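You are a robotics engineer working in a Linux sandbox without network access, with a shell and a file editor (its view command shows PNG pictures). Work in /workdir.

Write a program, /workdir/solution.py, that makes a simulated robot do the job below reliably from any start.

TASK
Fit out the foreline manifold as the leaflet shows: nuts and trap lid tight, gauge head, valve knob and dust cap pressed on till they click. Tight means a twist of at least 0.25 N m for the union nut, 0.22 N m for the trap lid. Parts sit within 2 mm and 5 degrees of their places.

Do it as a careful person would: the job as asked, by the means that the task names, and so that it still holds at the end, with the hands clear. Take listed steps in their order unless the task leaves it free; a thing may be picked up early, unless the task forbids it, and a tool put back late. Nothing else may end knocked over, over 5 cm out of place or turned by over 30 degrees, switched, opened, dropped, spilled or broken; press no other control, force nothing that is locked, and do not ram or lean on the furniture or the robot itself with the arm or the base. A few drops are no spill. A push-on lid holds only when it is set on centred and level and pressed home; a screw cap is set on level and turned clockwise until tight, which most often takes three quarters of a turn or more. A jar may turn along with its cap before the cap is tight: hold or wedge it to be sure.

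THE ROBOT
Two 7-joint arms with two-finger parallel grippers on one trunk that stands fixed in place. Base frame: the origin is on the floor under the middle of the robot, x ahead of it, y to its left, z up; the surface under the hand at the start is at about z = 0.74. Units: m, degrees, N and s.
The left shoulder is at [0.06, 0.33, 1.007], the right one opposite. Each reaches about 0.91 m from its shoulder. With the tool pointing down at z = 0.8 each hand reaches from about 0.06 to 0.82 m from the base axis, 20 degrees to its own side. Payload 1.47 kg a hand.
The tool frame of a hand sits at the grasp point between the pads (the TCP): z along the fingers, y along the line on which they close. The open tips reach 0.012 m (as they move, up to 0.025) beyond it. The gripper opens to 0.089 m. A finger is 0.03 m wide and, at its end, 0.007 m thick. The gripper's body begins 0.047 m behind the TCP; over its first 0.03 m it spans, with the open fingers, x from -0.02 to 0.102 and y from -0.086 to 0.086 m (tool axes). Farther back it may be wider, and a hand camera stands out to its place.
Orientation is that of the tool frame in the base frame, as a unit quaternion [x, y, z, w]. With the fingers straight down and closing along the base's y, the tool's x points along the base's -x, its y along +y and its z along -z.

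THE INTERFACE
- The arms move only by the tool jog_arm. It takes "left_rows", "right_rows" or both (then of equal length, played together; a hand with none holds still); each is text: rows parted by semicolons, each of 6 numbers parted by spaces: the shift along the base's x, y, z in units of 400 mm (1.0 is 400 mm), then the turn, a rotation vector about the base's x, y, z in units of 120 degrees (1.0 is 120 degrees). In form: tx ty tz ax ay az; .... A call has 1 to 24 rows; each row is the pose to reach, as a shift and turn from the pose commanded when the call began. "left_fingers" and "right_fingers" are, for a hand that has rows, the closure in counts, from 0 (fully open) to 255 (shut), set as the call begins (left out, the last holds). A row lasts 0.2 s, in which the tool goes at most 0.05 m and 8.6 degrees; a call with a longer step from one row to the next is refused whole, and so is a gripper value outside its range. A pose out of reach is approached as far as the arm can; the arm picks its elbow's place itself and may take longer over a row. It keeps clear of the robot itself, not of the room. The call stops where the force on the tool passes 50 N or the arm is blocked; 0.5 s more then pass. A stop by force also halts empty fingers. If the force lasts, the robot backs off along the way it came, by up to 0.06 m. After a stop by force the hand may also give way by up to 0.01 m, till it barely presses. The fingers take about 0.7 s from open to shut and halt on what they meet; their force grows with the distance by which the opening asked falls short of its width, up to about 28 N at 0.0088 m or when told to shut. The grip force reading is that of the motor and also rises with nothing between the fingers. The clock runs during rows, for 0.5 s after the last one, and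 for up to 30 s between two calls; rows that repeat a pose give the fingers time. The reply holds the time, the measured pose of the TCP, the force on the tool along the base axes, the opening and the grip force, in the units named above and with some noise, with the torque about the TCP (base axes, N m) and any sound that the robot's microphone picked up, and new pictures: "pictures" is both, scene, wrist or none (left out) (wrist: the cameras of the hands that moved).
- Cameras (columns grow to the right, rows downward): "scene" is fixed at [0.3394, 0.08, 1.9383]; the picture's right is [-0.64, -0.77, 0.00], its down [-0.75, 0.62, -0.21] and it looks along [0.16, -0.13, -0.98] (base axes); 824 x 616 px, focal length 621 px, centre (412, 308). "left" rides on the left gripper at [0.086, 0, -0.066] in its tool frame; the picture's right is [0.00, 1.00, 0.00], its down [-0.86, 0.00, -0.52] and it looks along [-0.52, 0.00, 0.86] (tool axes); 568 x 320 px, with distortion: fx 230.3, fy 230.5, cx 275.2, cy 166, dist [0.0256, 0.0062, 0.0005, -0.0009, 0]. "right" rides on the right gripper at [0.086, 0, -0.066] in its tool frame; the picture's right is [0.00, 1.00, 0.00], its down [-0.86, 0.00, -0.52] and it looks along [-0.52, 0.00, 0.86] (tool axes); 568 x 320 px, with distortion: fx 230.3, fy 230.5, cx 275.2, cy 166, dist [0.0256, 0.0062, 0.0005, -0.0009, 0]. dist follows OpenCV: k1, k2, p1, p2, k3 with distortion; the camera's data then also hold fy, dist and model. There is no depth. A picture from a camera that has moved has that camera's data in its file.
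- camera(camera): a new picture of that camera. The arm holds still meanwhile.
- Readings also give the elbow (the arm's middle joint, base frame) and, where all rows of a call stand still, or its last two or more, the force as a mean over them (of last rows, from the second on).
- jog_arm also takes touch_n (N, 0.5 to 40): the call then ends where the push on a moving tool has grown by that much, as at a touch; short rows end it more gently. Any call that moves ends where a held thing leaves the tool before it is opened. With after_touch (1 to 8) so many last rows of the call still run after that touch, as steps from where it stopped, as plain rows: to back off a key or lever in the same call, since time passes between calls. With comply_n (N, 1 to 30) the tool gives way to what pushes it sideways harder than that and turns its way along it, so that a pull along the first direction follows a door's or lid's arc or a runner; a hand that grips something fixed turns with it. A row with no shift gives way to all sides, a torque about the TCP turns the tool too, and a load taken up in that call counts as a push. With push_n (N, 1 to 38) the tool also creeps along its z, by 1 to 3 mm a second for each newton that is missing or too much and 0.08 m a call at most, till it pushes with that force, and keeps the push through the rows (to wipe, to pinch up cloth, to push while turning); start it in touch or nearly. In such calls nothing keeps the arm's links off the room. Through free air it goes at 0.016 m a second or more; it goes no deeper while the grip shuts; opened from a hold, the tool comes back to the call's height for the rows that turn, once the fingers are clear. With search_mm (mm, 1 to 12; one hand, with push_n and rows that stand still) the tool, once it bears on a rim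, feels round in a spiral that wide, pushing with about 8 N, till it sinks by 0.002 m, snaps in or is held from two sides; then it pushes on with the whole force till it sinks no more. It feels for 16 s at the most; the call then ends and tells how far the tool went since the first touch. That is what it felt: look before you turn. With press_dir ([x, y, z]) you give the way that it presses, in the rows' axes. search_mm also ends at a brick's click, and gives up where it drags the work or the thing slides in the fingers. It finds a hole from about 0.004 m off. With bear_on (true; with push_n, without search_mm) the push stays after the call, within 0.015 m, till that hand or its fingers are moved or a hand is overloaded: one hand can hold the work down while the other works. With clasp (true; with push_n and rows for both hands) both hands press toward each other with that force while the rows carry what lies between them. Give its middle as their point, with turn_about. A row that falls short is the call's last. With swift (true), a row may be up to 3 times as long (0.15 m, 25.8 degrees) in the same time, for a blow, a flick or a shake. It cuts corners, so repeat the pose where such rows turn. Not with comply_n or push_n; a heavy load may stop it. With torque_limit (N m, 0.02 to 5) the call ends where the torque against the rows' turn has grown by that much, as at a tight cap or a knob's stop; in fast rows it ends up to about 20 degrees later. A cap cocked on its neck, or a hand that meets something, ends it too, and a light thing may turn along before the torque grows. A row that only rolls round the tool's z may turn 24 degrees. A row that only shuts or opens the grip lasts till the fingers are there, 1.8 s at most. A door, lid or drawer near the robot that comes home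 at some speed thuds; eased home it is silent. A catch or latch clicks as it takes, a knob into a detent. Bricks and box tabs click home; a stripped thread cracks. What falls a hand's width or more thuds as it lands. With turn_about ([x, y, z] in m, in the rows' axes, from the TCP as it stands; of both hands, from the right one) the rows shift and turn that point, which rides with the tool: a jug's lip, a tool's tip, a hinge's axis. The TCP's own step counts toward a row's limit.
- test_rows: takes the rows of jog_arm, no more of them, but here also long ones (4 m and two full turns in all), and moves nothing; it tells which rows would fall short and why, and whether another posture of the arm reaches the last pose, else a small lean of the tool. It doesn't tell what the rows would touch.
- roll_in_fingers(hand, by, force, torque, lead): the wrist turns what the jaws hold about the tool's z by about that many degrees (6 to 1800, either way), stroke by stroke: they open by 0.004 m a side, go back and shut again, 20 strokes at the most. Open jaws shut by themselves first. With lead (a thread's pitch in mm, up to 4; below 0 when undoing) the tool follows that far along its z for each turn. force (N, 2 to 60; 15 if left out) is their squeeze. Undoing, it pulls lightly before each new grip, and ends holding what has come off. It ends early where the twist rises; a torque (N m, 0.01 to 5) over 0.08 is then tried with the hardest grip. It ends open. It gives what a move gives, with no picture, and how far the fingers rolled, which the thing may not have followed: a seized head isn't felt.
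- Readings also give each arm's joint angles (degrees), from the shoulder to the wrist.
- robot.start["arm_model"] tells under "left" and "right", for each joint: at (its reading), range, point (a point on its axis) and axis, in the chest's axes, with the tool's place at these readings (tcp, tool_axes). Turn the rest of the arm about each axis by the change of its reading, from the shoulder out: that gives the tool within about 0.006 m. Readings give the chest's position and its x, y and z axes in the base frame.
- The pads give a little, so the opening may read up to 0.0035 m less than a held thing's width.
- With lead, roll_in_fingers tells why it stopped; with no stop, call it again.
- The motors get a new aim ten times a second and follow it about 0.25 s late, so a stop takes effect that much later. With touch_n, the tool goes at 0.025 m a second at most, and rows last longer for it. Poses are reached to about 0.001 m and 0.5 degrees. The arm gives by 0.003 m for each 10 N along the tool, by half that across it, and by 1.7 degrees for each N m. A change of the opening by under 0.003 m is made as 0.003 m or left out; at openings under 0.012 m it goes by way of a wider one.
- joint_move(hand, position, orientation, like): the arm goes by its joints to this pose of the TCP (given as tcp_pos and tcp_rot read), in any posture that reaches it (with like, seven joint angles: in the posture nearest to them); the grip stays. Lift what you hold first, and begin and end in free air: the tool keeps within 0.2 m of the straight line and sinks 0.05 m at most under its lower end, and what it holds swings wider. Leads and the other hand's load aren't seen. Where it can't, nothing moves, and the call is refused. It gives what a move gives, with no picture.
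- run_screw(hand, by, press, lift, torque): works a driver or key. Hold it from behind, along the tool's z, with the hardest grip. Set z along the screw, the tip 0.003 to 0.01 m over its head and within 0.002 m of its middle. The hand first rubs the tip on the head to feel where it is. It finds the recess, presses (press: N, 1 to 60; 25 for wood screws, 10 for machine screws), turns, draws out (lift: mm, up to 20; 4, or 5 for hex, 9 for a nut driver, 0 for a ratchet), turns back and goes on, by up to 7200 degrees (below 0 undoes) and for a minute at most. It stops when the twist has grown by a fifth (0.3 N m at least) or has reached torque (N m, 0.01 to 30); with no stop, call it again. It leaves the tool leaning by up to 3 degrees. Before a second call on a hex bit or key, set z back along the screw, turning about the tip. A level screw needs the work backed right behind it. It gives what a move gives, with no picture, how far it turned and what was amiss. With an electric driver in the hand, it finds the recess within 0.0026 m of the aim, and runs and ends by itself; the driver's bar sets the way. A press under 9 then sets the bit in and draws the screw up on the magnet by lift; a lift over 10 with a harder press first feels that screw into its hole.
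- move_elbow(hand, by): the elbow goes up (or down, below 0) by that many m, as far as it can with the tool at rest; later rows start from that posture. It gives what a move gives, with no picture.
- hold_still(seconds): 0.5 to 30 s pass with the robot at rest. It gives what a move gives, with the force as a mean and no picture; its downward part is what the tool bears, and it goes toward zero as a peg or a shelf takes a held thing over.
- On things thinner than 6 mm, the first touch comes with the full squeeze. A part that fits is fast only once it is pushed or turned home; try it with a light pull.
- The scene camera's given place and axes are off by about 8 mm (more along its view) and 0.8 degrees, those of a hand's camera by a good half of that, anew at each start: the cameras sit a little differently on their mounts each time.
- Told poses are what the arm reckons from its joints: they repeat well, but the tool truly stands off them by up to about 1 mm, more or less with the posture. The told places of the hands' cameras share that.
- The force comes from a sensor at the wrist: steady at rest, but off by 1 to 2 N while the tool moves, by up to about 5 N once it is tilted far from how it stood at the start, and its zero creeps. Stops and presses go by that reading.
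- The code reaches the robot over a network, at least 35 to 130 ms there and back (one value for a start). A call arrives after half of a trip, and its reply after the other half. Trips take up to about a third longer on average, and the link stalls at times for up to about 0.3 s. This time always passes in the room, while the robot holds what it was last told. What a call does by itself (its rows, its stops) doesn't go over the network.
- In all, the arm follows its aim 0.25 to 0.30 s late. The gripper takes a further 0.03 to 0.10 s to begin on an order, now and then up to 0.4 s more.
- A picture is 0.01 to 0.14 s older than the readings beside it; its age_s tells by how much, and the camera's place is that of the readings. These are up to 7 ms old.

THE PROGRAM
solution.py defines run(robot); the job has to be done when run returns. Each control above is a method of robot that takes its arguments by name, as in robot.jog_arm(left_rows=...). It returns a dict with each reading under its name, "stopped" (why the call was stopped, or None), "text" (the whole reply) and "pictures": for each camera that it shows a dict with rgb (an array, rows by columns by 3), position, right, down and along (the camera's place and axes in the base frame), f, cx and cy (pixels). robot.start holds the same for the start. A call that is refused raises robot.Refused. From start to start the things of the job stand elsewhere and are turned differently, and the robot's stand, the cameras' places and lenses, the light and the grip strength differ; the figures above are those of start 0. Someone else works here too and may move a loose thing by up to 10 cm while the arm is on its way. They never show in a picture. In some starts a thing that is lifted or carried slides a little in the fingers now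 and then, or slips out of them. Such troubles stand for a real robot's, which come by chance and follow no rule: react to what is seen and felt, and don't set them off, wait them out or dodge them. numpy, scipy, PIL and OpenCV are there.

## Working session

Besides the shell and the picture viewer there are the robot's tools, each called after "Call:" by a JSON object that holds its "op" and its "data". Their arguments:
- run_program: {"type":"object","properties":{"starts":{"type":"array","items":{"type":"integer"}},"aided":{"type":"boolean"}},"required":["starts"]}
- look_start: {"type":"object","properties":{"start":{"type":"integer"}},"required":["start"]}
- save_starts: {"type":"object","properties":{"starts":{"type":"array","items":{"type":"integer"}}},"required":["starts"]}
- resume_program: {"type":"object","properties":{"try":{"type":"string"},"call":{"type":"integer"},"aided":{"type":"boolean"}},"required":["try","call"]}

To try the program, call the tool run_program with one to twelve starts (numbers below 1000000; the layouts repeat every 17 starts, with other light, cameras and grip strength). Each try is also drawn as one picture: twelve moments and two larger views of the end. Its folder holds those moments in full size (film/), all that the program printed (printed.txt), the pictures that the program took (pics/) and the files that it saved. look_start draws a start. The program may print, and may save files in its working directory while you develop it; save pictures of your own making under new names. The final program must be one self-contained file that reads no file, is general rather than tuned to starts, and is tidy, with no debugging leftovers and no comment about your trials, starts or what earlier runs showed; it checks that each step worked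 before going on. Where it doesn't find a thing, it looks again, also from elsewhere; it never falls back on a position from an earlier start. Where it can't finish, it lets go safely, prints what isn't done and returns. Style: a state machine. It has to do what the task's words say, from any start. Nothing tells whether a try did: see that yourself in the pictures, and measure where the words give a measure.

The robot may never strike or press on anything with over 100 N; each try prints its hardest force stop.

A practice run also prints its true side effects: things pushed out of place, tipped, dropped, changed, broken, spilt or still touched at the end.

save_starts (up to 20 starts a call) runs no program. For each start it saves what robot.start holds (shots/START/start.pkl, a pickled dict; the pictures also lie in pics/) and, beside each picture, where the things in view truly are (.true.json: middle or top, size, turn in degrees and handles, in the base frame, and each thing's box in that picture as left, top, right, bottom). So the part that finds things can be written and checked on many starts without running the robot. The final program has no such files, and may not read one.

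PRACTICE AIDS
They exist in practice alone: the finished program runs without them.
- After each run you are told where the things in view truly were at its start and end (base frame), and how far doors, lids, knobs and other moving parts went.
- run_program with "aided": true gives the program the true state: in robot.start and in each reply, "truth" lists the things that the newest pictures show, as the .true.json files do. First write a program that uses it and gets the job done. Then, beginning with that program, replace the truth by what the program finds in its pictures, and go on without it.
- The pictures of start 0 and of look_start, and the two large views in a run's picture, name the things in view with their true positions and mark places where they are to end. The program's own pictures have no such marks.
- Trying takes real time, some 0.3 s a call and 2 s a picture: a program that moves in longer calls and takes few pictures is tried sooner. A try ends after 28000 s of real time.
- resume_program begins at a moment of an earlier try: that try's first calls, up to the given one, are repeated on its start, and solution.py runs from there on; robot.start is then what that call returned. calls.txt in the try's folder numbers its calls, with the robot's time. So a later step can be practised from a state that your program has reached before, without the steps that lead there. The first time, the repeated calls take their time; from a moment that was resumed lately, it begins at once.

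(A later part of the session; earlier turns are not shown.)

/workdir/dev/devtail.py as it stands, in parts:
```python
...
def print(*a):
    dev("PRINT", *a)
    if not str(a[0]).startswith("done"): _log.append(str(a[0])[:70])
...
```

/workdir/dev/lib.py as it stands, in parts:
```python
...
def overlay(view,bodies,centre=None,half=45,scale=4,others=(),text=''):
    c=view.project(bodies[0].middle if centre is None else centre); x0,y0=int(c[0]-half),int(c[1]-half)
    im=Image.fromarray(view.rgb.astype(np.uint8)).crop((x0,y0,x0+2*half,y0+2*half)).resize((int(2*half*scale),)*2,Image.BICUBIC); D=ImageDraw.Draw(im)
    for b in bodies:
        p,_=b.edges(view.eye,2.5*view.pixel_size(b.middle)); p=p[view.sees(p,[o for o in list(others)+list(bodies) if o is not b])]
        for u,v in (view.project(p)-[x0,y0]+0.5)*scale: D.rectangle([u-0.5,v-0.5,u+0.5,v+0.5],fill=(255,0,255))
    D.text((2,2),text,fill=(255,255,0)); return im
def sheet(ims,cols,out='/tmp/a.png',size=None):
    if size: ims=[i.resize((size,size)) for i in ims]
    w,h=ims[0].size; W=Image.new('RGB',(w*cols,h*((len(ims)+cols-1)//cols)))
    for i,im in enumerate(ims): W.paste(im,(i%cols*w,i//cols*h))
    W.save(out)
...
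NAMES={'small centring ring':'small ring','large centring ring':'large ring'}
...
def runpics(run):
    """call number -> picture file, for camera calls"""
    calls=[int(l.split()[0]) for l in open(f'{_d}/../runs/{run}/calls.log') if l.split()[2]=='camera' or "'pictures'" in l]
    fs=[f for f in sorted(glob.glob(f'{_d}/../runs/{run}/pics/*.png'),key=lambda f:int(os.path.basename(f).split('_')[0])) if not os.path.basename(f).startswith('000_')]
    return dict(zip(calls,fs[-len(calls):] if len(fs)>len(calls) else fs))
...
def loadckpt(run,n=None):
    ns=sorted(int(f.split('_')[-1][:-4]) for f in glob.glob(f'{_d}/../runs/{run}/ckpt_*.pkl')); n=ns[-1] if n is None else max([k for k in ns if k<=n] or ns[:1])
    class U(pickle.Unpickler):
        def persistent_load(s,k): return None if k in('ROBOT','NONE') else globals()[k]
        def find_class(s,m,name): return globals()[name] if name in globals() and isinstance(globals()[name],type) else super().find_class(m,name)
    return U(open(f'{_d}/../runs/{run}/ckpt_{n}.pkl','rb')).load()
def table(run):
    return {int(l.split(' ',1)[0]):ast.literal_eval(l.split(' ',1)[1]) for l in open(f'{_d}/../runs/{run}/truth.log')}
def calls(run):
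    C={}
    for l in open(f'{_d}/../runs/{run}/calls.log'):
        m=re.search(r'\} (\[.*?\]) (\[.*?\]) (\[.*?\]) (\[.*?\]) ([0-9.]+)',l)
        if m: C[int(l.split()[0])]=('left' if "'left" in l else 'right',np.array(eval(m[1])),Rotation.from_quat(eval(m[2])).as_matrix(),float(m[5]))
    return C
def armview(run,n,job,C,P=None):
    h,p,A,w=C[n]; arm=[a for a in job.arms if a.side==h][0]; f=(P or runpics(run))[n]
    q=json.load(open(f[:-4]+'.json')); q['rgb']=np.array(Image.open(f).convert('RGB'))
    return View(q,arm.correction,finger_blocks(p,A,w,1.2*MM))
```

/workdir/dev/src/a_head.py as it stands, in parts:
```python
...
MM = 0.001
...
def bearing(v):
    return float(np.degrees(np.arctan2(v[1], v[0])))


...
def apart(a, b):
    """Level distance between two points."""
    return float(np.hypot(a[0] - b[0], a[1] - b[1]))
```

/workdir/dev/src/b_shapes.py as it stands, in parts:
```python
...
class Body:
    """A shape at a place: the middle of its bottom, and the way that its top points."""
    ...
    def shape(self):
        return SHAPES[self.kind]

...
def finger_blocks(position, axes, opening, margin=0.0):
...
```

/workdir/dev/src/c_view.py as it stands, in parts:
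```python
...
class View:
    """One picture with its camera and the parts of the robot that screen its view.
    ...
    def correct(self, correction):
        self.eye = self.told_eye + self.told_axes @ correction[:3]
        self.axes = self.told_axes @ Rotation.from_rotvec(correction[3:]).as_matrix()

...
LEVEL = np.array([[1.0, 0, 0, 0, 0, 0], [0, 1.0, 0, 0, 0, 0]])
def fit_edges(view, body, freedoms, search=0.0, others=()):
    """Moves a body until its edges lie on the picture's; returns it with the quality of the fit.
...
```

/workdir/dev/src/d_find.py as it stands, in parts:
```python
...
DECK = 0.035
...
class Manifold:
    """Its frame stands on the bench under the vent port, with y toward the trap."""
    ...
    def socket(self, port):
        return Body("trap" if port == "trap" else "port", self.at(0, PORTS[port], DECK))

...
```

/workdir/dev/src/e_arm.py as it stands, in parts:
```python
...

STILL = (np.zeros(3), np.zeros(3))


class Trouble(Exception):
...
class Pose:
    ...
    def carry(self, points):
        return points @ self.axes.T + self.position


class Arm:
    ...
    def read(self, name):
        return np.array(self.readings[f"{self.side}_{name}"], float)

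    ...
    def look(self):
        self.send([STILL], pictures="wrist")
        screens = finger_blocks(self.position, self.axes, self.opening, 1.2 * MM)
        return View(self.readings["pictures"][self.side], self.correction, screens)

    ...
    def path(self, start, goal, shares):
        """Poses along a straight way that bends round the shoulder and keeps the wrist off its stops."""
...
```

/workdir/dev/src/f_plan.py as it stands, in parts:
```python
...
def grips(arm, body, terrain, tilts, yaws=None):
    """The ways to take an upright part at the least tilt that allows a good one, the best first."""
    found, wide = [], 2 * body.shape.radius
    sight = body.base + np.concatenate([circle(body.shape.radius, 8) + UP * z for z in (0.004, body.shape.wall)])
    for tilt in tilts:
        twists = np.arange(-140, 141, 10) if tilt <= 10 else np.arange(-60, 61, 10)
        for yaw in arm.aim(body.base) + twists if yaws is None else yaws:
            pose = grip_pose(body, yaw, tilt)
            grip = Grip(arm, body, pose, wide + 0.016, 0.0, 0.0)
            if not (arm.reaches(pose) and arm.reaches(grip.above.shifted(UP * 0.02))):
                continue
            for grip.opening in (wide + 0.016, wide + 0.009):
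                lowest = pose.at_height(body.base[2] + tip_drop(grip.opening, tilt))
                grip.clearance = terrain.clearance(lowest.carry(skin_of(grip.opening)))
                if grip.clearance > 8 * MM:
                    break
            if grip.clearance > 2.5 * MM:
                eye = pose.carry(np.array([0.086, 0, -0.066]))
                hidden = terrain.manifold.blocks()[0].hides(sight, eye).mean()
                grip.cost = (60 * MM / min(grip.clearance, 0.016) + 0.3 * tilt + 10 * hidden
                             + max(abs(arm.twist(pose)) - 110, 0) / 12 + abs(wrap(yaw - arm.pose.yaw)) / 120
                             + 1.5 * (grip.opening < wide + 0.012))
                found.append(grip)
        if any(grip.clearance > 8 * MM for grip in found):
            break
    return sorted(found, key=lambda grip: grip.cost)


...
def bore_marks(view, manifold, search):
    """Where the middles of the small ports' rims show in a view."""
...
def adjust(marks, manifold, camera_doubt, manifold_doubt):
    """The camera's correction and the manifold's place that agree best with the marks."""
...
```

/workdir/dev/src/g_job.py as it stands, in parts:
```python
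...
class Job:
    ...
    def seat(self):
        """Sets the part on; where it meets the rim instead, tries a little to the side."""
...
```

```bash
cd /workdir/dev; cat > t9.py <<'E'
from lib import *
Z={'gauge tube':.821,'valve housing':.818,'blanking stopper':.811,'hose nozzle':.820,'small ring':.792,'large ring':.810,'union nut':.793,'drying cartridge':.797}
for run in sys.argv[1:]:
    T,job=table(run),loadckpt(run); print('==',run); seat=[]
    for l in open(f'../runs/{run}/log.txt'):
        if ' SEAT ' in l: seat.append(l.split('depth')[1].split()[0])
        if ' HELD ' in l: seat=[]; held=l.split(' x ')[1].strip()
        if ' STATE check' in l: port=l.split(' on the ')[1].split()[0]
        if ' CHECK ' in l:
            n=int(l.split()[0]); kind=l.split(' CHECK ')[1].split(' [')[0]
            if kind not in list(Z)[:4]: continue
            o=job.manifold.socket(port).base
            c=[t for t in T[n] if NAMES.get(t[0],t[0])==kind and apart(t[1],o)<0.02]
            r=[t for t in T[n] if 'ring' in t[0] and apart(t[1],o)<0.02]
            print(n,kind[:6],'held',held,'seat',','.join(seat),'|',l.split(kind)[1].strip(),'| true',[((np.array(t[1])-[*(r[0][1][:2] if r else o[:2]),Z[kind]])*1e3).round(0).astype(int).tolist()+[t[2]] for t in c])
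E
python t9.py 016_start{0,1,2,3,4,9,10}; sed -n '/CHOSE small ring on the pump/,+22p' ../runs/016_start9/log.txt | grep -E "LEVEL|HELD|CHOSE" | cut -c1-150; grep RIM ../runs/016_start9/log.txt
```

```text
== 016_start0
298 valve  held 0.95 y 0.63 0.46 seat 5.1 | [-0.45  0.32 -0.09] lean 0.6 q 0.58 | true [[0, 0, 0, 0]]
352 hose n held 0.54 y 0.75 0.47 seat 4.4 | [-0.88  0.59  0.03] lean 0.1 q 0.48 | true [[-1, 0, 0, 0]]
407 blanki held 0.64 y 0.40 0.36 seat 4.8 | [-0.33  0.67 -0.57] lean 0.9 q 0.55 | true [[0, 0, 0, 0]]
== 016_start1
434 gauge  held 0.67 y 0.68 0.37 seat 7.9,8.0,7.8,6.7,6.8,8.3,7.8,7.9,5.9 | [ 0.14 -0.38 -0.19] lean 1.8 q 0.40 | true [[0, 0, 0, 0]]
473 valve  held -1.44 y -0.01 0.34 seat 5.0 | [-0.44  2.48 -0.08] lean 1.9 q 0.23 | true []
561 blanki held 1.50 y -0.17 0.24 seat 8.1,8.2,8.3,8.2,8.1,8.2,8.4,5.4 | [-1.39  1.37 -0.04] lean 1.0 q 0.31 | true [[0, 0, 0, 0]]
580 hose n held 0.28 y 0.21 0.31 seat 5.1 | [0.11 0.3  0.04] lean 0.6 q 0.34 | true [[0, 0, 0, 0]]
== 016_start2
266 gauge  held 0.04 y 0.30 0.41 seat 5.0 | [-0.4  -0.89 -0.2 ] lean 1.0 q 0.46 | true [[1, -1, 0, 0]]
289 valve  held -1.79 y 0.55 0.32 seat 8.6,5.8 | [ 0.54  1.4  -0.18] lean 1.0 q 0.56 | true [[0, 1, 0, 0]]
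418 blanki held -1.93 y 0.46 0.33 seat 5.0 | [-0.38  2.04 -0.16] lean 1.0 q 0.44 | true [[0, 1, 0, 0]]
439 hose n held -0.40 y 0.02 0.35 seat 5.2 | [-0.13 -0.33 -0.05] lean 0.2 q 0.36 | true [[0, 0, 0, 0]]
== 016_start3
330 blanki held 0.02 y -0.38 0.39 seat 4.8 | [ 0.44  0.14 -0.45] lean 1.3 q 0.55 | true [[1, 0, 0, 0]]
375 valve  held 0.50 y -1.02 0.52 seat 5.2 | [ 0.1  -1.21 -0.13] lean 1.2 q 0.67 | true [[0, -1, 0, 0]]
396 hose n held -0.33 y -0.06 0.34 seat 4.7 | [ 0.5  -0.24  0.03] lean 0.4 q 0.41 | true [[1, 0, 0, 0]]
435 gauge  held 0.18 y 0.86 0.42 seat 4.9 | [ 0.13 -0.3  -0.16] lean 0.3 q 0.65 | true [[0, 0, 0, 0]]
== 016_start4
360 valve  held -0.37 y -0.43 0.51 seat 5.0 | [0.35 0.09 0.12] lean 0.4 q 0.65 | true [[1, 0, 0, 0]]
379 blanki held -0.24 y -0.44 0.45 seat 5.2 | [ 0.01  0.29 -0.04] lean 1.4 q 0.55 | true [[0, 1, 0, 0]]
398 hose n held -0.24 y -0.45 0.43 seat 5.2 | [0.61 0.49 0.1 ] lean 0.6 q 0.49 | true [[1, 0, 0, 0]]
== 016_start9
421 valve  held 0.19 y 0.15 0.46 seat 5.0 | [ 0.43  0.24 -0.09] lean 0.9 q 0.64 | true [[0, 0, 0, 0]]
461 blanki held -0.46 y -1.19 0.39 seat 5.1 | [ 0.36 -0.25 -0.4 ] lean 1.1 q 0.57 | true [[0, 0, 0, 0]]
482 gauge  held 0.08 y 0.93 0.43 seat 6.2 | [ 0.03 -1.24 -0.12] lean 1.0 q 0.59 | true [[0, 0, 0, 0]]
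503 hose n held 0.13 y 0.26 0.33 seat 5.1 | [ 0.91 -0.35 -0.  ] lean 0.4 q 0.35 | true [[0, 0, 0, 0]]
== 016_start10
356 valve  held 0.72 y 0.15 0.45 seat 5.0 | [ 0.52  0.44 -0.16] lean 1.0 q 0.58 | true [[0, 1, 0, 0]]
411 blanki held 0.38 y 0.13 0.34 seat 5.5 | [-0.39 -0.5  -0.5 ] lean 0.9 q 0.46 | true [[0, 0, 0, 0]]
432 hose n held 0.55 y 0.88 0.45 seat 4.8 | [-0.32 -0.43  0.  ] lean 0.6 q 0.42 | true [[0, 0, 0, 0]]
 242  361.9 CHOSE small ring on the pump port left [0.655  0.1622 0.74  ] yaw -146 tilt 5 clr 9.3 cost 10.1 relay 
 248  372.7 LEVEL 0.7405 [-0.2  0.1  0.4] [-0.     -0.0008 -0.0029]
 251  375.7 HELD small ring w 0.0343 x -0.13 y 0.70 0.55
 259  388.8 CHOSE small ring on the pump port right [0.442  0.2143 0.74  ] yaw -55 tilt 0 clr 43.0 cost 7.3  
 267  407.7 LEVEL 0.74 [ 0.8 -0.4  2.7] [ 0.001  -0.0001 -0.005 ]
 270  410.6 HELD small ring w 0.0352 x 0.22 y 0.82 0.48
 327  480.0 CHOSE small ring on the pump port right [0.4409 0.0039 0.74  ] yaw -69 tilt 0 clr 18.2 cost 3.8  
 332  488.9 LEVEL 0.7398 [0.1 0.  0.7] [ 0.0001  0.0001 -0.0046]
 335  492.4 HELD small ring w 0.0352 x 0.82 y 0.60 0.42
  17   38.6 RIM trap [0.575  0.1806 0.8082] [-0.2  0.3  0.5]
  25   48.9 RIM gauge [0.5751 0.0985 0.7902] [0.  0.1 0.4]
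  33   59.7 RIM vent [0.5751 0.0184 0.7903] [0.2 0.  0.4]
  41   70.9 RIM spare [ 0.5753 -0.0616  0.7902] [ 0.3 -0.2  0.4]
  58  107.4 RIM gauge [0.5761 0.0981 0.7903] [ 0.  -0.1  0.8]
  66  118.1 RIM vent [0.5757 0.0187 0.7903] [-0.5  0.   0.7]
  74  128.8 RIM spare [ 0.5755 -0.0611  0.7904] [-0.5  0.3  0.9]
  82  139.5 RIM pump [ 0.5753 -0.1411  0.7901] [-0.2  0.3  0.3]
```

```bash
cd /workdir/dev; cat > t10.py <<'E'
from lib import *
rows=[]
for run in sys.argv[1:]:
    T,C,P,job=table(run),calls(run),runpics(run),loadckpt(run)
    for l in open(f'../runs/{run}/log.txt'):
        if ' AGAIN ' in l: na=int(l.split()[0])
        if ' LEVEL ' in l: level=float(l.split()[3])
        if ' HELD ' in l:
            n=int(l.split()[0]); kind=l.split(' HELD ')[1].split(' w ')[0]; h,p,A,w=C[n]
            if A[2,2]>-0.998: continue
            r=[]
            for k in (na,n):
                c=[t for t in T[k] if NAMES.get(t[0],t[0])==kind and apart(t[1],p)<0.012 and t[2]<5]
                if not c: break
                true=np.append(c[0][1][:2],level); v=armview(run,k,job,C,P)
                b,q=fit_edges(v,Body(kind,true),LEVEL*2*MM,2.5*MM)
                r+=[*((b.base-true)@A[:,:2]*1e3),q]
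                if k==n: r+=[(b.base-p)@A[:,1]*1e3]
            if len(r)==7: rows.append((run[9:]+h[0],kind,*r))
pickle.dump(rows,open('/tmp/rows.pkl','wb'))
import collections
for key in (0,1):
    G=collections.defaultdict(list)
    for r in rows: G[r[key]].append(r[2:])
    print('            n   above x      above y      q |   held x       held y      q | y vs fingers')
    for k,v in G.items():
        v=np.array(v); m,s=v.mean(0),v.std(0)
        print('%-10s %3d  %5.2f±%.2f  %5.2f±%.2f  %.2f | %5.2f±%.2f  %5.2f±%.2f  %.2f | %5.2f±%.2f'%(k[:10],len(v),m[0],s[0],m[1],s[1],m[2],m[3],s[3],m[4],s[4],m[5],m[6],s[6]))
E
python t10.py 016_start{0,1,2,3,4,9,10}
```

```text
Traceback (most recent call last):
  File "/workdir/dev/t10.py", line 13, in <module>
    c=[t for t in T[k] if NAMES.get(t[0],t[0])==kind and apart(t[1],p)<0.012 and t[2]<5]
                  ~^^^
KeyError: 1048
```

```bash
cd /workdir/dev; sed -i 's/for t in T\[k\]/for t in T.get(k,[])/' t10.py; python t10.py 016_start{0,1,2,3,4,9,10}
```

```text
            n   above x      above y      q |   held x       held y      q | y vs fingers
0l           3  -0.44±0.55  -0.17±0.52  0.59 | -0.44±1.09  -0.39±0.55  0.44 |  0.06±0.35
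0r           9  -0.21±0.60   0.40±0.57  0.60 | -0.54±0.60   0.35±0.61  0.48 | -0.39±0.38
1l          10   2.30±0.51  -0.03±0.77  0.53 |  2.05±0.46   0.26±0.58  0.38 |  0.16±0.68
1r          15   1.18±0.86   0.06±0.48  0.40 |  0.98±1.01  -0.18±0.58  0.29 | -0.20±0.29
2l          11  -0.65±0.81   0.08±0.57  0.65 | -1.21±0.90  -0.11±0.68  0.50 | -0.31±0.49
2r          11   0.95±0.72  -0.53±0.46  0.44 | -0.14±0.53  -0.40±0.40  0.34 | -0.34±0.18
3l          13   1.12±0.63   0.24±0.43  0.60 |  0.84±0.63  -0.11±0.49  0.50 | -0.10±0.69
3r          13   0.32±0.67   0.12±0.28  0.59 | -0.19±0.55   0.23±0.36  0.43 |  0.31±0.24
4l          12   0.89±0.49   0.07±1.15  0.45 | -1.27±1.77   0.08±0.93  0.34 | -0.04±1.06
4r           7  -0.05±0.33  -0.30±0.27  0.62 | -0.38±0.55  -0.33±0.43  0.49 |  0.26±0.35
9l          26   1.33±0.61   0.41±0.63  0.64 |  1.29±0.67   0.60±0.71  0.47 |  0.17±0.53
9r           6   1.20±1.25  -0.32±0.66  0.51 |  1.26±1.25  -0.42±0.46  0.36 | -0.51±0.16
10l          5   0.12±0.96  -0.45±0.54  0.64 | -0.14±1.06  -0.31±0.60  0.54 | -0.46±0.75
10r          9   0.73±0.82  -0.30±0.96  0.56 |  0.33±0.44  -0.39±0.73  0.42 | -0.11±0.33
            n   above x      above y      q |   held x       held y      q | y vs fingers
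drying car  14   1.02±1.23  -0.03±0.67  0.54 |  0.56±1.24   0.04±0.78  0.55 | -0.13±0.63
large ring   7   1.09±0.96  -0.14±0.69  0.65 |  1.06±0.54   0.18±0.61  0.47 |  0.00±0.84
small ring  32   0.91±1.11  -0.22±0.65  0.68 |  0.49±1.28  -0.22±0.74  0.50 | -0.21±0.54
valve hous   9   0.43±0.77  -0.35±0.61  0.53 | -0.11±0.86  -0.36±0.48  0.42 | -0.12±0.52
hose nozzl   8   0.38±0.59   0.50±0.45  0.49 |  0.32±1.00   0.04±0.47  0.39 | -0.25±0.43
blanking s  20   1.08±1.10   0.08±0.71  0.44 |  0.05±0.56   0.05±0.61  0.33 | -0.03±0.44
gauge tube  15   0.65±0.51  -0.04±1.03  0.47 | -1.04±1.63  -0.11±0.88  0.36 |  0.06±0.85
union nut   25   0.53±0.96   0.16±0.63  0.50 |  0.66±1.26   0.14±0.66  0.36 | -0.04±0.53
gauge head   3  -0.58±0.65   0.37±0.15  0.57 | -1.08±0.73   0.17±0.24  0.37 |  0.37±0.46
valve knob  14   1.14±0.92   0.42±0.27  0.67 |  1.18±1.22   0.61±0.37  0.44 |  0.15±0.38
trap lid     2   1.23±0.17   0.58±0.47  0.44 |  1.03±0.28   0.33±0.85  0.48 | -0.37±0.52
dust cap     1  -0.58±0.00   0.57±0.00  0.65 | -1.30±0.00   0.22±0.00  0.52 |  0.31±0.00
```

```bash
cd /workdir/dev; python - <<'E'
import pickle,collections
rows=pickle.load(open('/tmp/rows.pkl','rb')); G=collections.defaultdict(list)
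for r in rows: G[r[0]].append('%s %.1f'%(r[1].split()[-1][:4],r[-1]))
for k in ('1l','3l','9l','10l','3r'): print(k,', '.join(G[k]))
E
grep -E "CAL2|PORT" ../runs/016_start1/log.txt | cut -c1-200; python - <<'E'
import json,glob,numpy as np
import sys; sys.path.insert(0,'/workdir/dev')
from lib import *
run='016_start3'; C,P=calls(run),runpics(run); out=[]
for n,f in P.items():
    if n in C and C[n][0]=='left' and 'left' in f:
        q=json.load(open(f[:-4]+'.json')); h,p,A,w=C[n]
        out.append([*((np.array(q['position'])-p)@A*1e3),*(np.array(q['along'])@A*1e3),*(np.array(q['right'])@A*1e3)])
out=np.array(out); print(out.mean(0).round(2),out.std(0).round(2)); print(q)
E
```

```text
1l cart 1.1, cart -0.1, cart 1.0, ring 0.9, ring 0.7, ring -0.5, ring -0.6, ring -0.6, nut 0.0, nut -0.4
3l cart -0.7, cart -0.0, ring -0.4, ring -1.1, ring 1.0, ring -0.1, hous 1.0, tube -0.6, nut 0.2, nut 0.3, nut -0.7, lid -0.9, head 0.8
9l cart -0.8, cart 0.2, cart -0.0, ring 0.1, ring 0.1, ring 0.2, ring 0.2, hous -0.2, stop 0.2, stop 1.2, tube -0.7, nut 1.2, nut 1.0, nut 1.0, lid 0.2, knob 1.0, knob -0.4, knob -0.2, knob 0.0, knob 0.1, knob 0.3, knob -0.0, knob 0.4, knob -0.4, knob -0.2, knob 0.2
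10l cart -0.9, cart -1.0, cart -0.6, ring -0.8, ring 1.0
3r ring -0.2, ring 0.5, stop 0.4, stop 0.2, nozz 0.2, tube 0.2, nut 0.4, nut 0.4, nut -0.2, knob 0.6, knob 0.5, head 0.6, cap 0.3
  12   31.5 PORT trap [1.32 3.52 0.  ] 0.36
  14   35.0 PORT trap [-1.4  -3.43  0.  ] 0.3
  20   42.6 PORT gauge [-1.16 -3.22  0.  ] 0.29
  22   46.3 PORT gauge [1.8  3.32 0.  ] 0.22
  28   53.9 PORT vent [1.96 3.41 0.  ] 0.26
  30   57.5 PORT vent [-1.39 -3.25  0.  ] 0.27
  36   65.3 PORT spare [-2.01 -2.99  0.  ] 0.28
  38   68.8 PORT spare [2.26 3.   0.  ] 0.22
  41   73.0 CAL2 left 17 0.4351452689827582 [-0.0037 -0.002  -0.0107 -0.0077  0.0017  0.0057] Manifold(origin=array([0.5761, 0.0194, 0.7405]), angle=0.024706921393673822) {'trap': [-0.03, -0.03, 18.57
  52   99.8 PORT gauge [ 1.05 -2.49  0.  ] 0.28
  54  103.2 PORT gauge [-0.48  2.14  0.  ] 0.29
  60  111.3 PORT vent [-0.35  2.47  0.  ] 0.26
  62  114.7 PORT vent [ 0.67 -2.39  0.  ] 0.31
  68  122.6 PORT spare [ 0.41 -2.55  0.  ] 0.29
  70  126.2 PORT spare [-0.29  2.52  0.  ] 0.25
  76  134.1 PORT pump [0.02 2.74 0.  ] 0.26
  78  137.7 PORT pump [-0.01 -2.5   0.  ] 0.29
  81  142.1 CAL2 right 18 0.3979342070157941 [ 0.0021  0.003  -0.0052 -0.001   0.0066  0.0026] Manifold(origin=array([0.5758, 0.0199, 0.7406]), angle=-0.12191652280850211) {'gauge': [-0.2, -0.28, -0.1
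[  87.13    0.11  -66.39 -516.73    0.51  856.14    0.09 1000.01   -0.51] [0.74 0.61 0.18 1.1  0.93 0.67 0.94 0.04 0.95]
{'position': [0.6257, 0.1341, 0.9801], 'right': [1.0, -0.008, -0.0033], 'down': [-0.0051, -0.8532, 0.5215], 'along': [-0.007, -0.5214, -0.8532], 'f': 230.3, 'cx': 275.2, 'cy': 166.0, 'fy': 230.5, 'dist': [0.0256, 0.0062, 0.0005, -0.0009, 0], 'model': 'radial', 'age_s': 0.095}
```

```bash
cd /workdir/dev; python - <<'E'
from lib import *
for run in ('016_start3','016_start1','016_start9'):
  C,P=calls(run),runpics(run)
  for side in ('left','right'):
    out=[]
    for n,f in P.items():
        if n in C and C[n][0]==side and side in f:
            q=json.load(open(f[:-4]+'.json')); h,p,A,w=C[n]
            if A[2,2]<-0.998: out.append([n,bearing(A[:,0]),*((np.array(q['position'])-p)@A*1e3),*p])
    out=np.array(out); print(run,side,out[:,2:5].mean(0).round(2),out[:,2:5].std(0).round(2))
    y=np.radians(out[:,1]); X=np.stack([np.ones_like(y),np.cos(y),np.sin(y)],1)
    c=np.linalg.lstsq(X,out[:,2:4],rcond=None)[0]; print('  fit',c.T.round(2).tolist(),'res',(out[:,2:4]-X@c).std(0).round(2))
E
```

```text
016_start3 left [ 87.15   0.06 -66.39] [0.75 0.56 0.19]
  fit [[86.46, -0.05, -1.13], [-0.05, 1.17, -0.08]] res [0.17 0.19]
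016_start3 right [ 86.44   0.11 -65.51] [0.45 0.29 0.17]
  fit [[86.45, 0.18, -0.45], [0.02, 0.39, 0.24]] res [0.15 0.19]
016_start1 left [ 86.25  -0.48 -65.52] [0.43 0.69 0.15]
  fit [[85.9, 0.8, -0.54], [0.01, 0.63, 0.81]] res [0.14 0.13]
016_start1 right [ 86.46   0.25 -65.59] [0.24 0.38 0.17]
  fit [[86.4, 0.45, 0.05], [0.0, -0.04, 0.45]] res [0.17 0.18]
016_start9 left [ 87.28  -0.12 -66.46] [0.63 0.47 0.15]
  fit [[86.47, 0.24, -1.09], [-0.03, 1.08, 0.2]] res [0.16 0.19]
016_start9 right [ 86.54   0.06 -65.52] [0.43 0.39 0.17]
  fit [[86.46, 0.36, -0.37], [0.05, 0.32, 0.41]] res [0.12 0.2 ]
```

```bash
cd /workdir/dev
python - <<'E'
import re
s=open('src/e_arm.py').read()
s=s.replace('''        screens = finger_blocks(self.position, self.axes, self.opening, 1.2 * MM)
        return View(self.readings["pictures"][self.side], self.correction, screens)''','''        picture = dict(self.readings["pictures"][self.side], position=self.position + self.axes @ CAMERA)
        return View(picture, self.correction, finger_blocks(self.position, self.axes, self.opening, 1.2 * MM))''')
s=s.replace('''STILL = (np.zeros(3), np.zeros(3))
''','''STILL = (np.zeros(3), np.zeros(3))
CAMERA = np.array([0.0864, 0.0, -0.0656])
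''')
open('src/e_arm.py','w').write(s)
s=open('src/f_plan.py').read()
s=s.replace("pose.carry(np.array([0.086, 0, -0.066]))","pose.carry(CAMERA)")
open('src/f_plan.py','w').write(s)
s=open('lib.py').read()
s=s.replace("    return View(q,arm.correction,finger_blocks(p,A,w,1.2*MM))","    q['position']=p+A@CAMERA\n    return View(q,arm.correction,finger_blocks(p,A,w,1.2*MM))")
open('lib.py','w').write(s)
E
cat > recal.py <<'E'
from lib import *
def recal(run,job,C,P,verbose=False):
    L=open(f'../runs/{run}/log.txt').read().split('\n'); start=0
    for l in L:
        if ' CAL2 ' not in l: continue
        end=int(l.split()[0]); side=l.split()[3]; arm=[a for a in job.arms if a.side==side][0]
        ns=[n for n in P if start<n<=end and n in C and C[n][0]==side and side in P[n]]; start=end
        views=[armview(run,n,job,C,P) for n in ns]
        level=np.mean([rim[2]-job.manifold.socket(p).shape.height-DECK for p,rim in arm.rims.items()])
        felt=Manifold(np.append(job.manifold.origin[:2],level),job.manifold.angle)
        for it in range(2):
            marks=[m for v in views for m in bore_marks(v,felt,2.5*MM)]
            arm.correction,felt,miss=adjust(marks,felt,(0.004,0.006),(0.005,0.005,0.0001,0.5))
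            for v in views: v.correct(arm.correction)
        if verbose:
            print(run,side,len(marks),'miss %.2f'%miss,arm.correction.round(4),felt.origin)
            for p in arm.rims:
                so=felt.socket(p); near=[v for v,n in zip(views,ns) if apart(C[n][1],so.base)<0.01]
                print('   ',p,[(((b.base-so.base)[:2]*1e3).round(2).tolist(),round(q,2)) for b,q in (fit_edges(v,so,LEVEL*2*MM,2*MM) for v in near)])
if __name__=='__main__':
    import collections; rows=[]
    for run in sys.argv[1:]:
        T,C,P,job=table(run),calls(run),runpics(run),loadckpt(run); recal(run,job,C,P,run[-1] in '1')
        for l in open(f'../runs/{run}/log.txt'):
            if ' AGAIN ' in l: na=int(l.split()[0])
            if ' LEVEL ' in l: level=float(l.split()[3])
            if ' HELD ' in l:
                n=int(l.split()[0]); kind=l.split(' HELD ')[1].split(' w ')[0]; h,p,A,w=C[n]; r=[]
                if A[2,2]>-0.998: continue
                for k in (na,n):
                    c=[t for t in T.get(k,[]) if NAMES.get(t[0],t[0])==kind and apart(t[1],p)<0.012 and t[2]<5]
                    if not c: break
                    true=np.append(c[0][1][:2],level); b,q=fit_edges(armview(run,k,job,C,P),Body(kind,true),LEVEL*2*MM,2.5*MM)
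                    r+=[*((b.base-true)@A[:,:2]*1e3),q]
                if len(r)==6: rows.append((run[9:]+h[0],kind,np.array(r+[(b.base-p)@A[:,1]*1e3]),A[:2,:2],(true-p)@A[:,1]*1e3))
    pickle.dump(rows,open('/tmp/rows.pkl','wb'))
E
cat > t11.py <<'E'
import pickle,collections,numpy as np
rows=pickle.load(open('/tmp/rows.pkl','rb')); G=collections.defaultdict(list); out=[]
for r in rows: G[r[0]].append(r)
for k,rs in G.items():
    Y=np.array([r[3][:,1] for r in rs]); y=np.array([r[4] for r in rs])
    off=np.linalg.solve(Y.T@Y+0.3*np.eye(2),Y.T@y)
    for r in rs:
        o=off@r[3]; out.append((k+' %.1f,%.1f'%tuple(off),r[1],r[2]+[o[0],o[1],0,o[0],o[1],0,0]))
for key in (0,1):
    G=collections.defaultdict(list)
    for r in out: G[r[key]].append(r[2])
    print('                  n   above x      above y      q |   held x       held y      q | y vs fingers')
    for k,v in G.items():
        v=np.array(v); m,s=v.mean(0),v.std(0)
        print('%-15s %3d  %5.2f±%.2f  %5.2f±%.2f  %.2f | %5.2f±%.2f  %5.2f±%.2f  %.2f | %5.2f±%.2f'%(k[:15],len(v),m[0],s[0],m[1],s[1],m[2],m[3],s[3],m[4],s[4],m[5],m[6],s[6]))
E
python recal.py 016_start{0,1,2,3,4,9,10}; python t11.py
```

```text
016_start1 left 26 miss 0.14 [-0.0048  0.0015 -0.012   0.0005  0.0052  0.0021] [0.5752 0.0198 0.7405]
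    trap [([0.31, 1.46], 0.4), ([0.06, -0.83], 0.47)]
    gauge [([0.19, 0.39], 0.45), ([0.18, 0.36], 0.45)]
    vent [([0.03, 0.13], 0.44), ([0.02, -0.07], 0.45)]
    spare [([-0.28, -0.21], 0.49), ([-0.15, 0.15], 0.43)]
016_start1 right 25 miss 0.16 [ 0.0028  0.0043 -0.0051  0.0029  0.0047  0.0035] [0.5752 0.0198 0.7406]
    gauge [([-0.17, 0.14], 0.34), ([0.18, 0.06], 0.33)]
    vent [([-0.06, -0.09], 0.32), ([-0.05, -0.06], 0.34)]
    spare [([0.11, -0.07], 0.35), ([0.04, -0.11], 0.31)]
    pump [([0.23, 0.02], 0.31), ([-0.01, -0.15], 0.34)]
                  n   above x      above y      q |   held x       held y      q | y vs fingers
0l -0.1,-0.5      3   0.57±0.53   0.18±0.15  0.58 |  0.85±0.49   0.36±0.16  0.34 |  0.42±0.20
0r -0.8,0.8       9  -0.49±0.26   0.35±0.39  0.60 | -0.80±0.58   0.39±0.49  0.49 |  0.22±0.19
1l 0.1,0.1       10  -0.03±0.32  -0.20±0.35  0.62 | -0.56±0.57   0.05±0.33  0.50 |  0.03±0.18
1r -0.2,-0.2     15   0.07±0.67   0.16±0.40  0.41 |  0.12±1.33   0.03±0.47  0.30 |  0.08±0.35
2l 0.3,0.0       11  -0.16±0.47  -0.05±0.23  0.65 | -0.73±0.56  -0.22±0.35  0.50 | -0.29±0.16
2r 0.0,0.5       11   0.13±0.24  -0.12±0.28  0.48 | -0.11±0.32   0.11±0.32  0.36 |  0.15±0.12
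3l 0.1,-0.6      13   0.37±0.39   0.05±0.36  0.60 |  0.00±0.44  -0.37±0.38  0.50 | -0.29±0.17
3r 0.0,0.0       13   0.13±0.31   0.09±0.20  0.59 | -0.35±0.41   0.15±0.26  0.44 |  0.23±0.16
4l 0.4,0.7       12   0.83±0.52   0.10±0.48  0.44 | -1.01±1.61   0.15±0.40  0.33 |  0.17±0.28
4r 0.4,-0.7       7  -0.70±0.41   0.43±0.29  0.62 | -0.83±0.30   0.19±0.20  0.49 |  0.30±0.13
9l 0.4,0.6       26  -0.45±0.48  -0.15±0.33  0.65 | -0.64±0.53  -0.08±0.35  0.49 | -0.09±0.13
9r -0.3,0.2       6   0.29±0.69   0.20±0.47  0.53 | -0.39±0.73   0.20±0.38  0.43 |  0.11±0.11
10l -0.1,-0.5     5  -0.10±0.45  -0.09±0.38  0.64 | -0.72±0.58   0.07±0.29  0.54 |  0.06±0.30
10r -0.7,-0.6     9   0.47±0.69  -0.13±0.56  0.55 |  0.04±0.42   0.02±0.33  0.41 |  0.08±0.18
                  n   above x      above y      q |   held x       held y      q | y vs fingers
drying cartridg  14  -0.09±0.62  -0.14±0.36  0.58 | -0.41±0.71   0.09±0.34  0.53 |  0.05±0.27
large ring        7   0.19±0.53  -0.11±0.26  0.66 |  0.08±0.90  -0.02±0.17  0.49 | -0.10±0.18
small ring       32   0.08±0.55   0.07±0.48  0.68 | -0.40±0.78   0.03±0.39  0.53 |  0.05±0.25
valve housing     9  -0.17±0.55   0.01±0.27  0.53 | -0.59±0.83   0.07±0.42  0.44 | -0.03±0.18
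hose nozzle       8  -0.11±0.36   0.23±0.39  0.48 | -0.25±0.74   0.06±0.41  0.39 |  0.17±0.11
blanking stoppe  20   0.23±0.81   0.08±0.38  0.47 | -0.02±1.05   0.06±0.29  0.35 |  0.14±0.19
union nut        25  -0.05±0.51  -0.03±0.35  0.52 | -0.35±0.59  -0.05±0.49  0.39 | -0.04±0.33
gauge tube       15   0.47±0.63   0.19±0.44  0.47 | -1.09±1.25   0.14±0.47  0.34 |  0.25±0.20
gauge head        3  -0.10±0.44  -0.05±0.38  0.57 | -0.65±0.27  -0.33±0.40  0.38 | -0.24±0.46
valve knob       14  -0.51±0.47  -0.12±0.34  0.68 | -0.50±0.30   0.01±0.43  0.46 | -0.06±0.21
trap lid          2  -0.16±0.14   0.15±0.07  0.45 | -0.47±0.71  -0.19±0.40  0.45 | -0.39±0.20
dust cap          1   0.04±0.00   0.50±0.00  0.65 | -1.35±0.00   0.08±0.00  0.57 |  0.14±0.00
```

```bash
cd /workdir/dev; cat > t12.py <<'E'
from lib import *
from recal import recal
ims=[]; cases=[]
for run in sys.argv[1:]:
    T,C,P,job=table(run),calls(run),runpics(run),loadckpt(run); recal(run,job,C,P); last=None; cnt=0
    for l in open(f'../runs/{run}/log.txt'):
        if ' CHOSE ' in l: kind=l.split(' CHOSE ')[1].split(' on the')[0]; at=np.array(l.split('[')[1].split(']')[0].split(),float); again=None; ch=l.split(']')[1].strip()
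        if ' SEEN ' in l: seen=l
        if ' AGAIN ' in l: again=l.split('AGAIN')[1].strip()
        if 'not as it was seen' in l:
            n=int(l.split()[0]); c=sorted([t for k in (n,n-1,n-2,n-3) for t in T.get(k,[]) if NAMES.get(t[0],t[0])==kind],key=lambda t:apart(t[1],at))
            d=apart(c[0][1],at) if c else -1
            near=[s for s in ast.literal_eval(seen.split('SEEN')[1].strip()) if apart(s[1],at)<0.03]
            print(run[9:],n,kind,ch[:30],'true off %.0f'%(d*1e3),again,near)
            if again is None and d<0.02 and cnt<4:
                cnt+=1; v=armview(run,n,job,C,P); b=Body(kind,np.append(c[0][1][:2],0.74) if c else at); ims.append(overlay(v,[b],half=70,scale=1.55,text=f'{run[9:]} {n} {kind}')); cases.append((run,n,kind,b.base))
pickle.dump(cases,open('/tmp/cases.pkl','wb')); sheet(ims,5)
E
python t12.py 016_start{0,1,2,3,4,9,10,14} | cut -c1-190
```

```text
0 301 gauge tube yaw 14 tilt 5 clr 17.1 cost 5. true off 1 None []
0 355 gauge tube yaw -27 tilt 5 clr 9.4 cost 8. true off 1 None []
0 413 gauge tube yaw 14 tilt 5 clr 17.1 cost 17 true off 1 None []
0 430 gauge tube yaw 63 tilt 5 clr 5.3 cost 15. true off 3 None []
0 446 gauge tube yaw -26 tilt 5 clr 10.4 cost 2 true off 1 None []
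0 451 gauge tube yaw 63 tilt 5 clr 4.4 cost 29. true off 2 None []
0 482 gauge tube yaw 14 tilt 5 clr 17.0 cost 32 true off 1 None []
0 488 gauge tube yaw -27 tilt 5 clr 11.9 cost 3 true off 3 None []
0 494 gauge tube yaw 13 tilt 5 clr 17.0 cost 41 true off 1 None []
1 610 union nut yaw 87 tilt 0 clr 43.7 cost 3. true off 1 None []
1 919 trap lid yaw 120 tilt 0 clr 16.6 cost 8 true off -1000 None []
1 926 union nut yaw 36 tilt 0 clr 20.8 cost 3. true off 4 None []
1 930 trap lid yaw 80 tilt 0 clr 11.0 cost 5. true off 1 None []
1 936 trap lid yaw 40 tilt 0 clr 6.0 cost 11. true off 1 None []
1 942 trap lid yaw -110 tilt 0 clr 6.0 cost 1 true off 1 None []
1 1147 union nut yaw 89 tilt 0 clr 41.0 cost 3. true off -1000 None []
2 292 blanking stopper yaw 93 tilt 0 clr 24.4 cost 3. true off 1 None []
3 333 hose nozzle yaw 9 tilt 0 clr 14.1 cost 4.9 true off 1 None []
3 337 gauge tube yaw 3 tilt 0 clr 16.2 cost 3.8 true off 1 None []
3 638 trap lid yaw -30 tilt 0 clr 28.5 cost 6 true off 0 None []
3 700 trap lid yaw 59 tilt 0 clr 22.0 cost 7. true off 2 None []
4 209 large ring yaw -21 tilt 5 clr 6.0 cost 13 true off 92 None []
4 418 gauge tube yaw 15 tilt 0 clr 16.7 cost 7. true off 1 None []
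4 538 gauge tube yaw 64 tilt 0 clr 17.4 cost 4. true off 2 None []
9 403 gauge tube yaw -145 tilt 0 clr 16.8 cost  true off 1 None []
9 443 gauge tube yaw 45 tilt 0 clr 12.0 cost 6. true off 1 None []
9 829 trap lid yaw 10 tilt 0 clr 25.2 cost 6. true off -1000 None []
9 836 trap lid yaw 60 tilt 0 clr 43.7 cost 4. true off 1 None []
9 849 trap lid yaw -130 tilt 0 clr 15.9 cost  true off 1 None []
9 854 trap lid yaw -30 tilt 0 clr 21.3 cost 4 true off 1 None []
10 227 small ring yaw -16 tilt 0 clr 6.4 cost 11 true off 64 None []
10 248 small ring yaw -27 tilt 5 clr 17.2 cost 5 true off 1 [1.1 1.6 0. ] [] [('small ring', [0.486, 0.2401], 1.07, 0.7, 1.0)]
14 52 drying cartridge yaw 4 tilt 5 clr 3.9 cost 22.0 true off 0 None [('drying cartridge', [0.5753, -0.291], 0.78, 0.4, 0.59)]
14 54 drying cartridge yaw 4 tilt 5 clr 3.9 cost 33.0 true off 0 None [('drying cartridge', [0.5754, -0.2913], 0.79, 0.4, 0.6)]
14 56 drying cartridge yaw 4 tilt 5 clr 3.9 cost 45.0 true off 0 None [('drying cartridge', [0.5754, -0.2913], 0.79, 0.4, 0.63)]
14 58 drying cartridge yaw 4 tilt 5 clr 3.9 cost 57.0 true off 0 None [('drying cartridge', [0.5754, -0.2909], 0.79, 0.42, 0.6)]
14 64 drying cartridge yaw -0 tilt 45 clr 3.3 cost 66 true off 0 [4.1 2.  0. ] [] [('drying cartridge', [0.5783, -0.2894], 0.88, 0.48, 0.96)]
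14 71 drying cartridge yaw 4 tilt 5 clr 3.9 cost 72.4 true off 0 None [('drying cartridge', [0.575, -0.291], 0.81, 0.39, 0.67)]
14 77 drying cartridge yaw -0 tilt 45 clr 3.3 cost 78 true off 0 [4.2 1.8 0. ] [] [('drying cartridge', [0.5784, -0.2895], 0.84, 0.49, 0.95)]
14 85 drying cartridge yaw 4 tilt 5 clr 4.2 cost 81.0 true off 1 None [('drying cartridge', [0.5752, -0.2913], 0.81, 0.4, 0.61)]
14 91 drying cartridge yaw -0 tilt 45 clr 3.6 cost 89 true off 1 [4.3 1.6 0. ] [] [('drying cartridge', [0.5782, -0.29], 0.83, 0.43, 0.96)]
```

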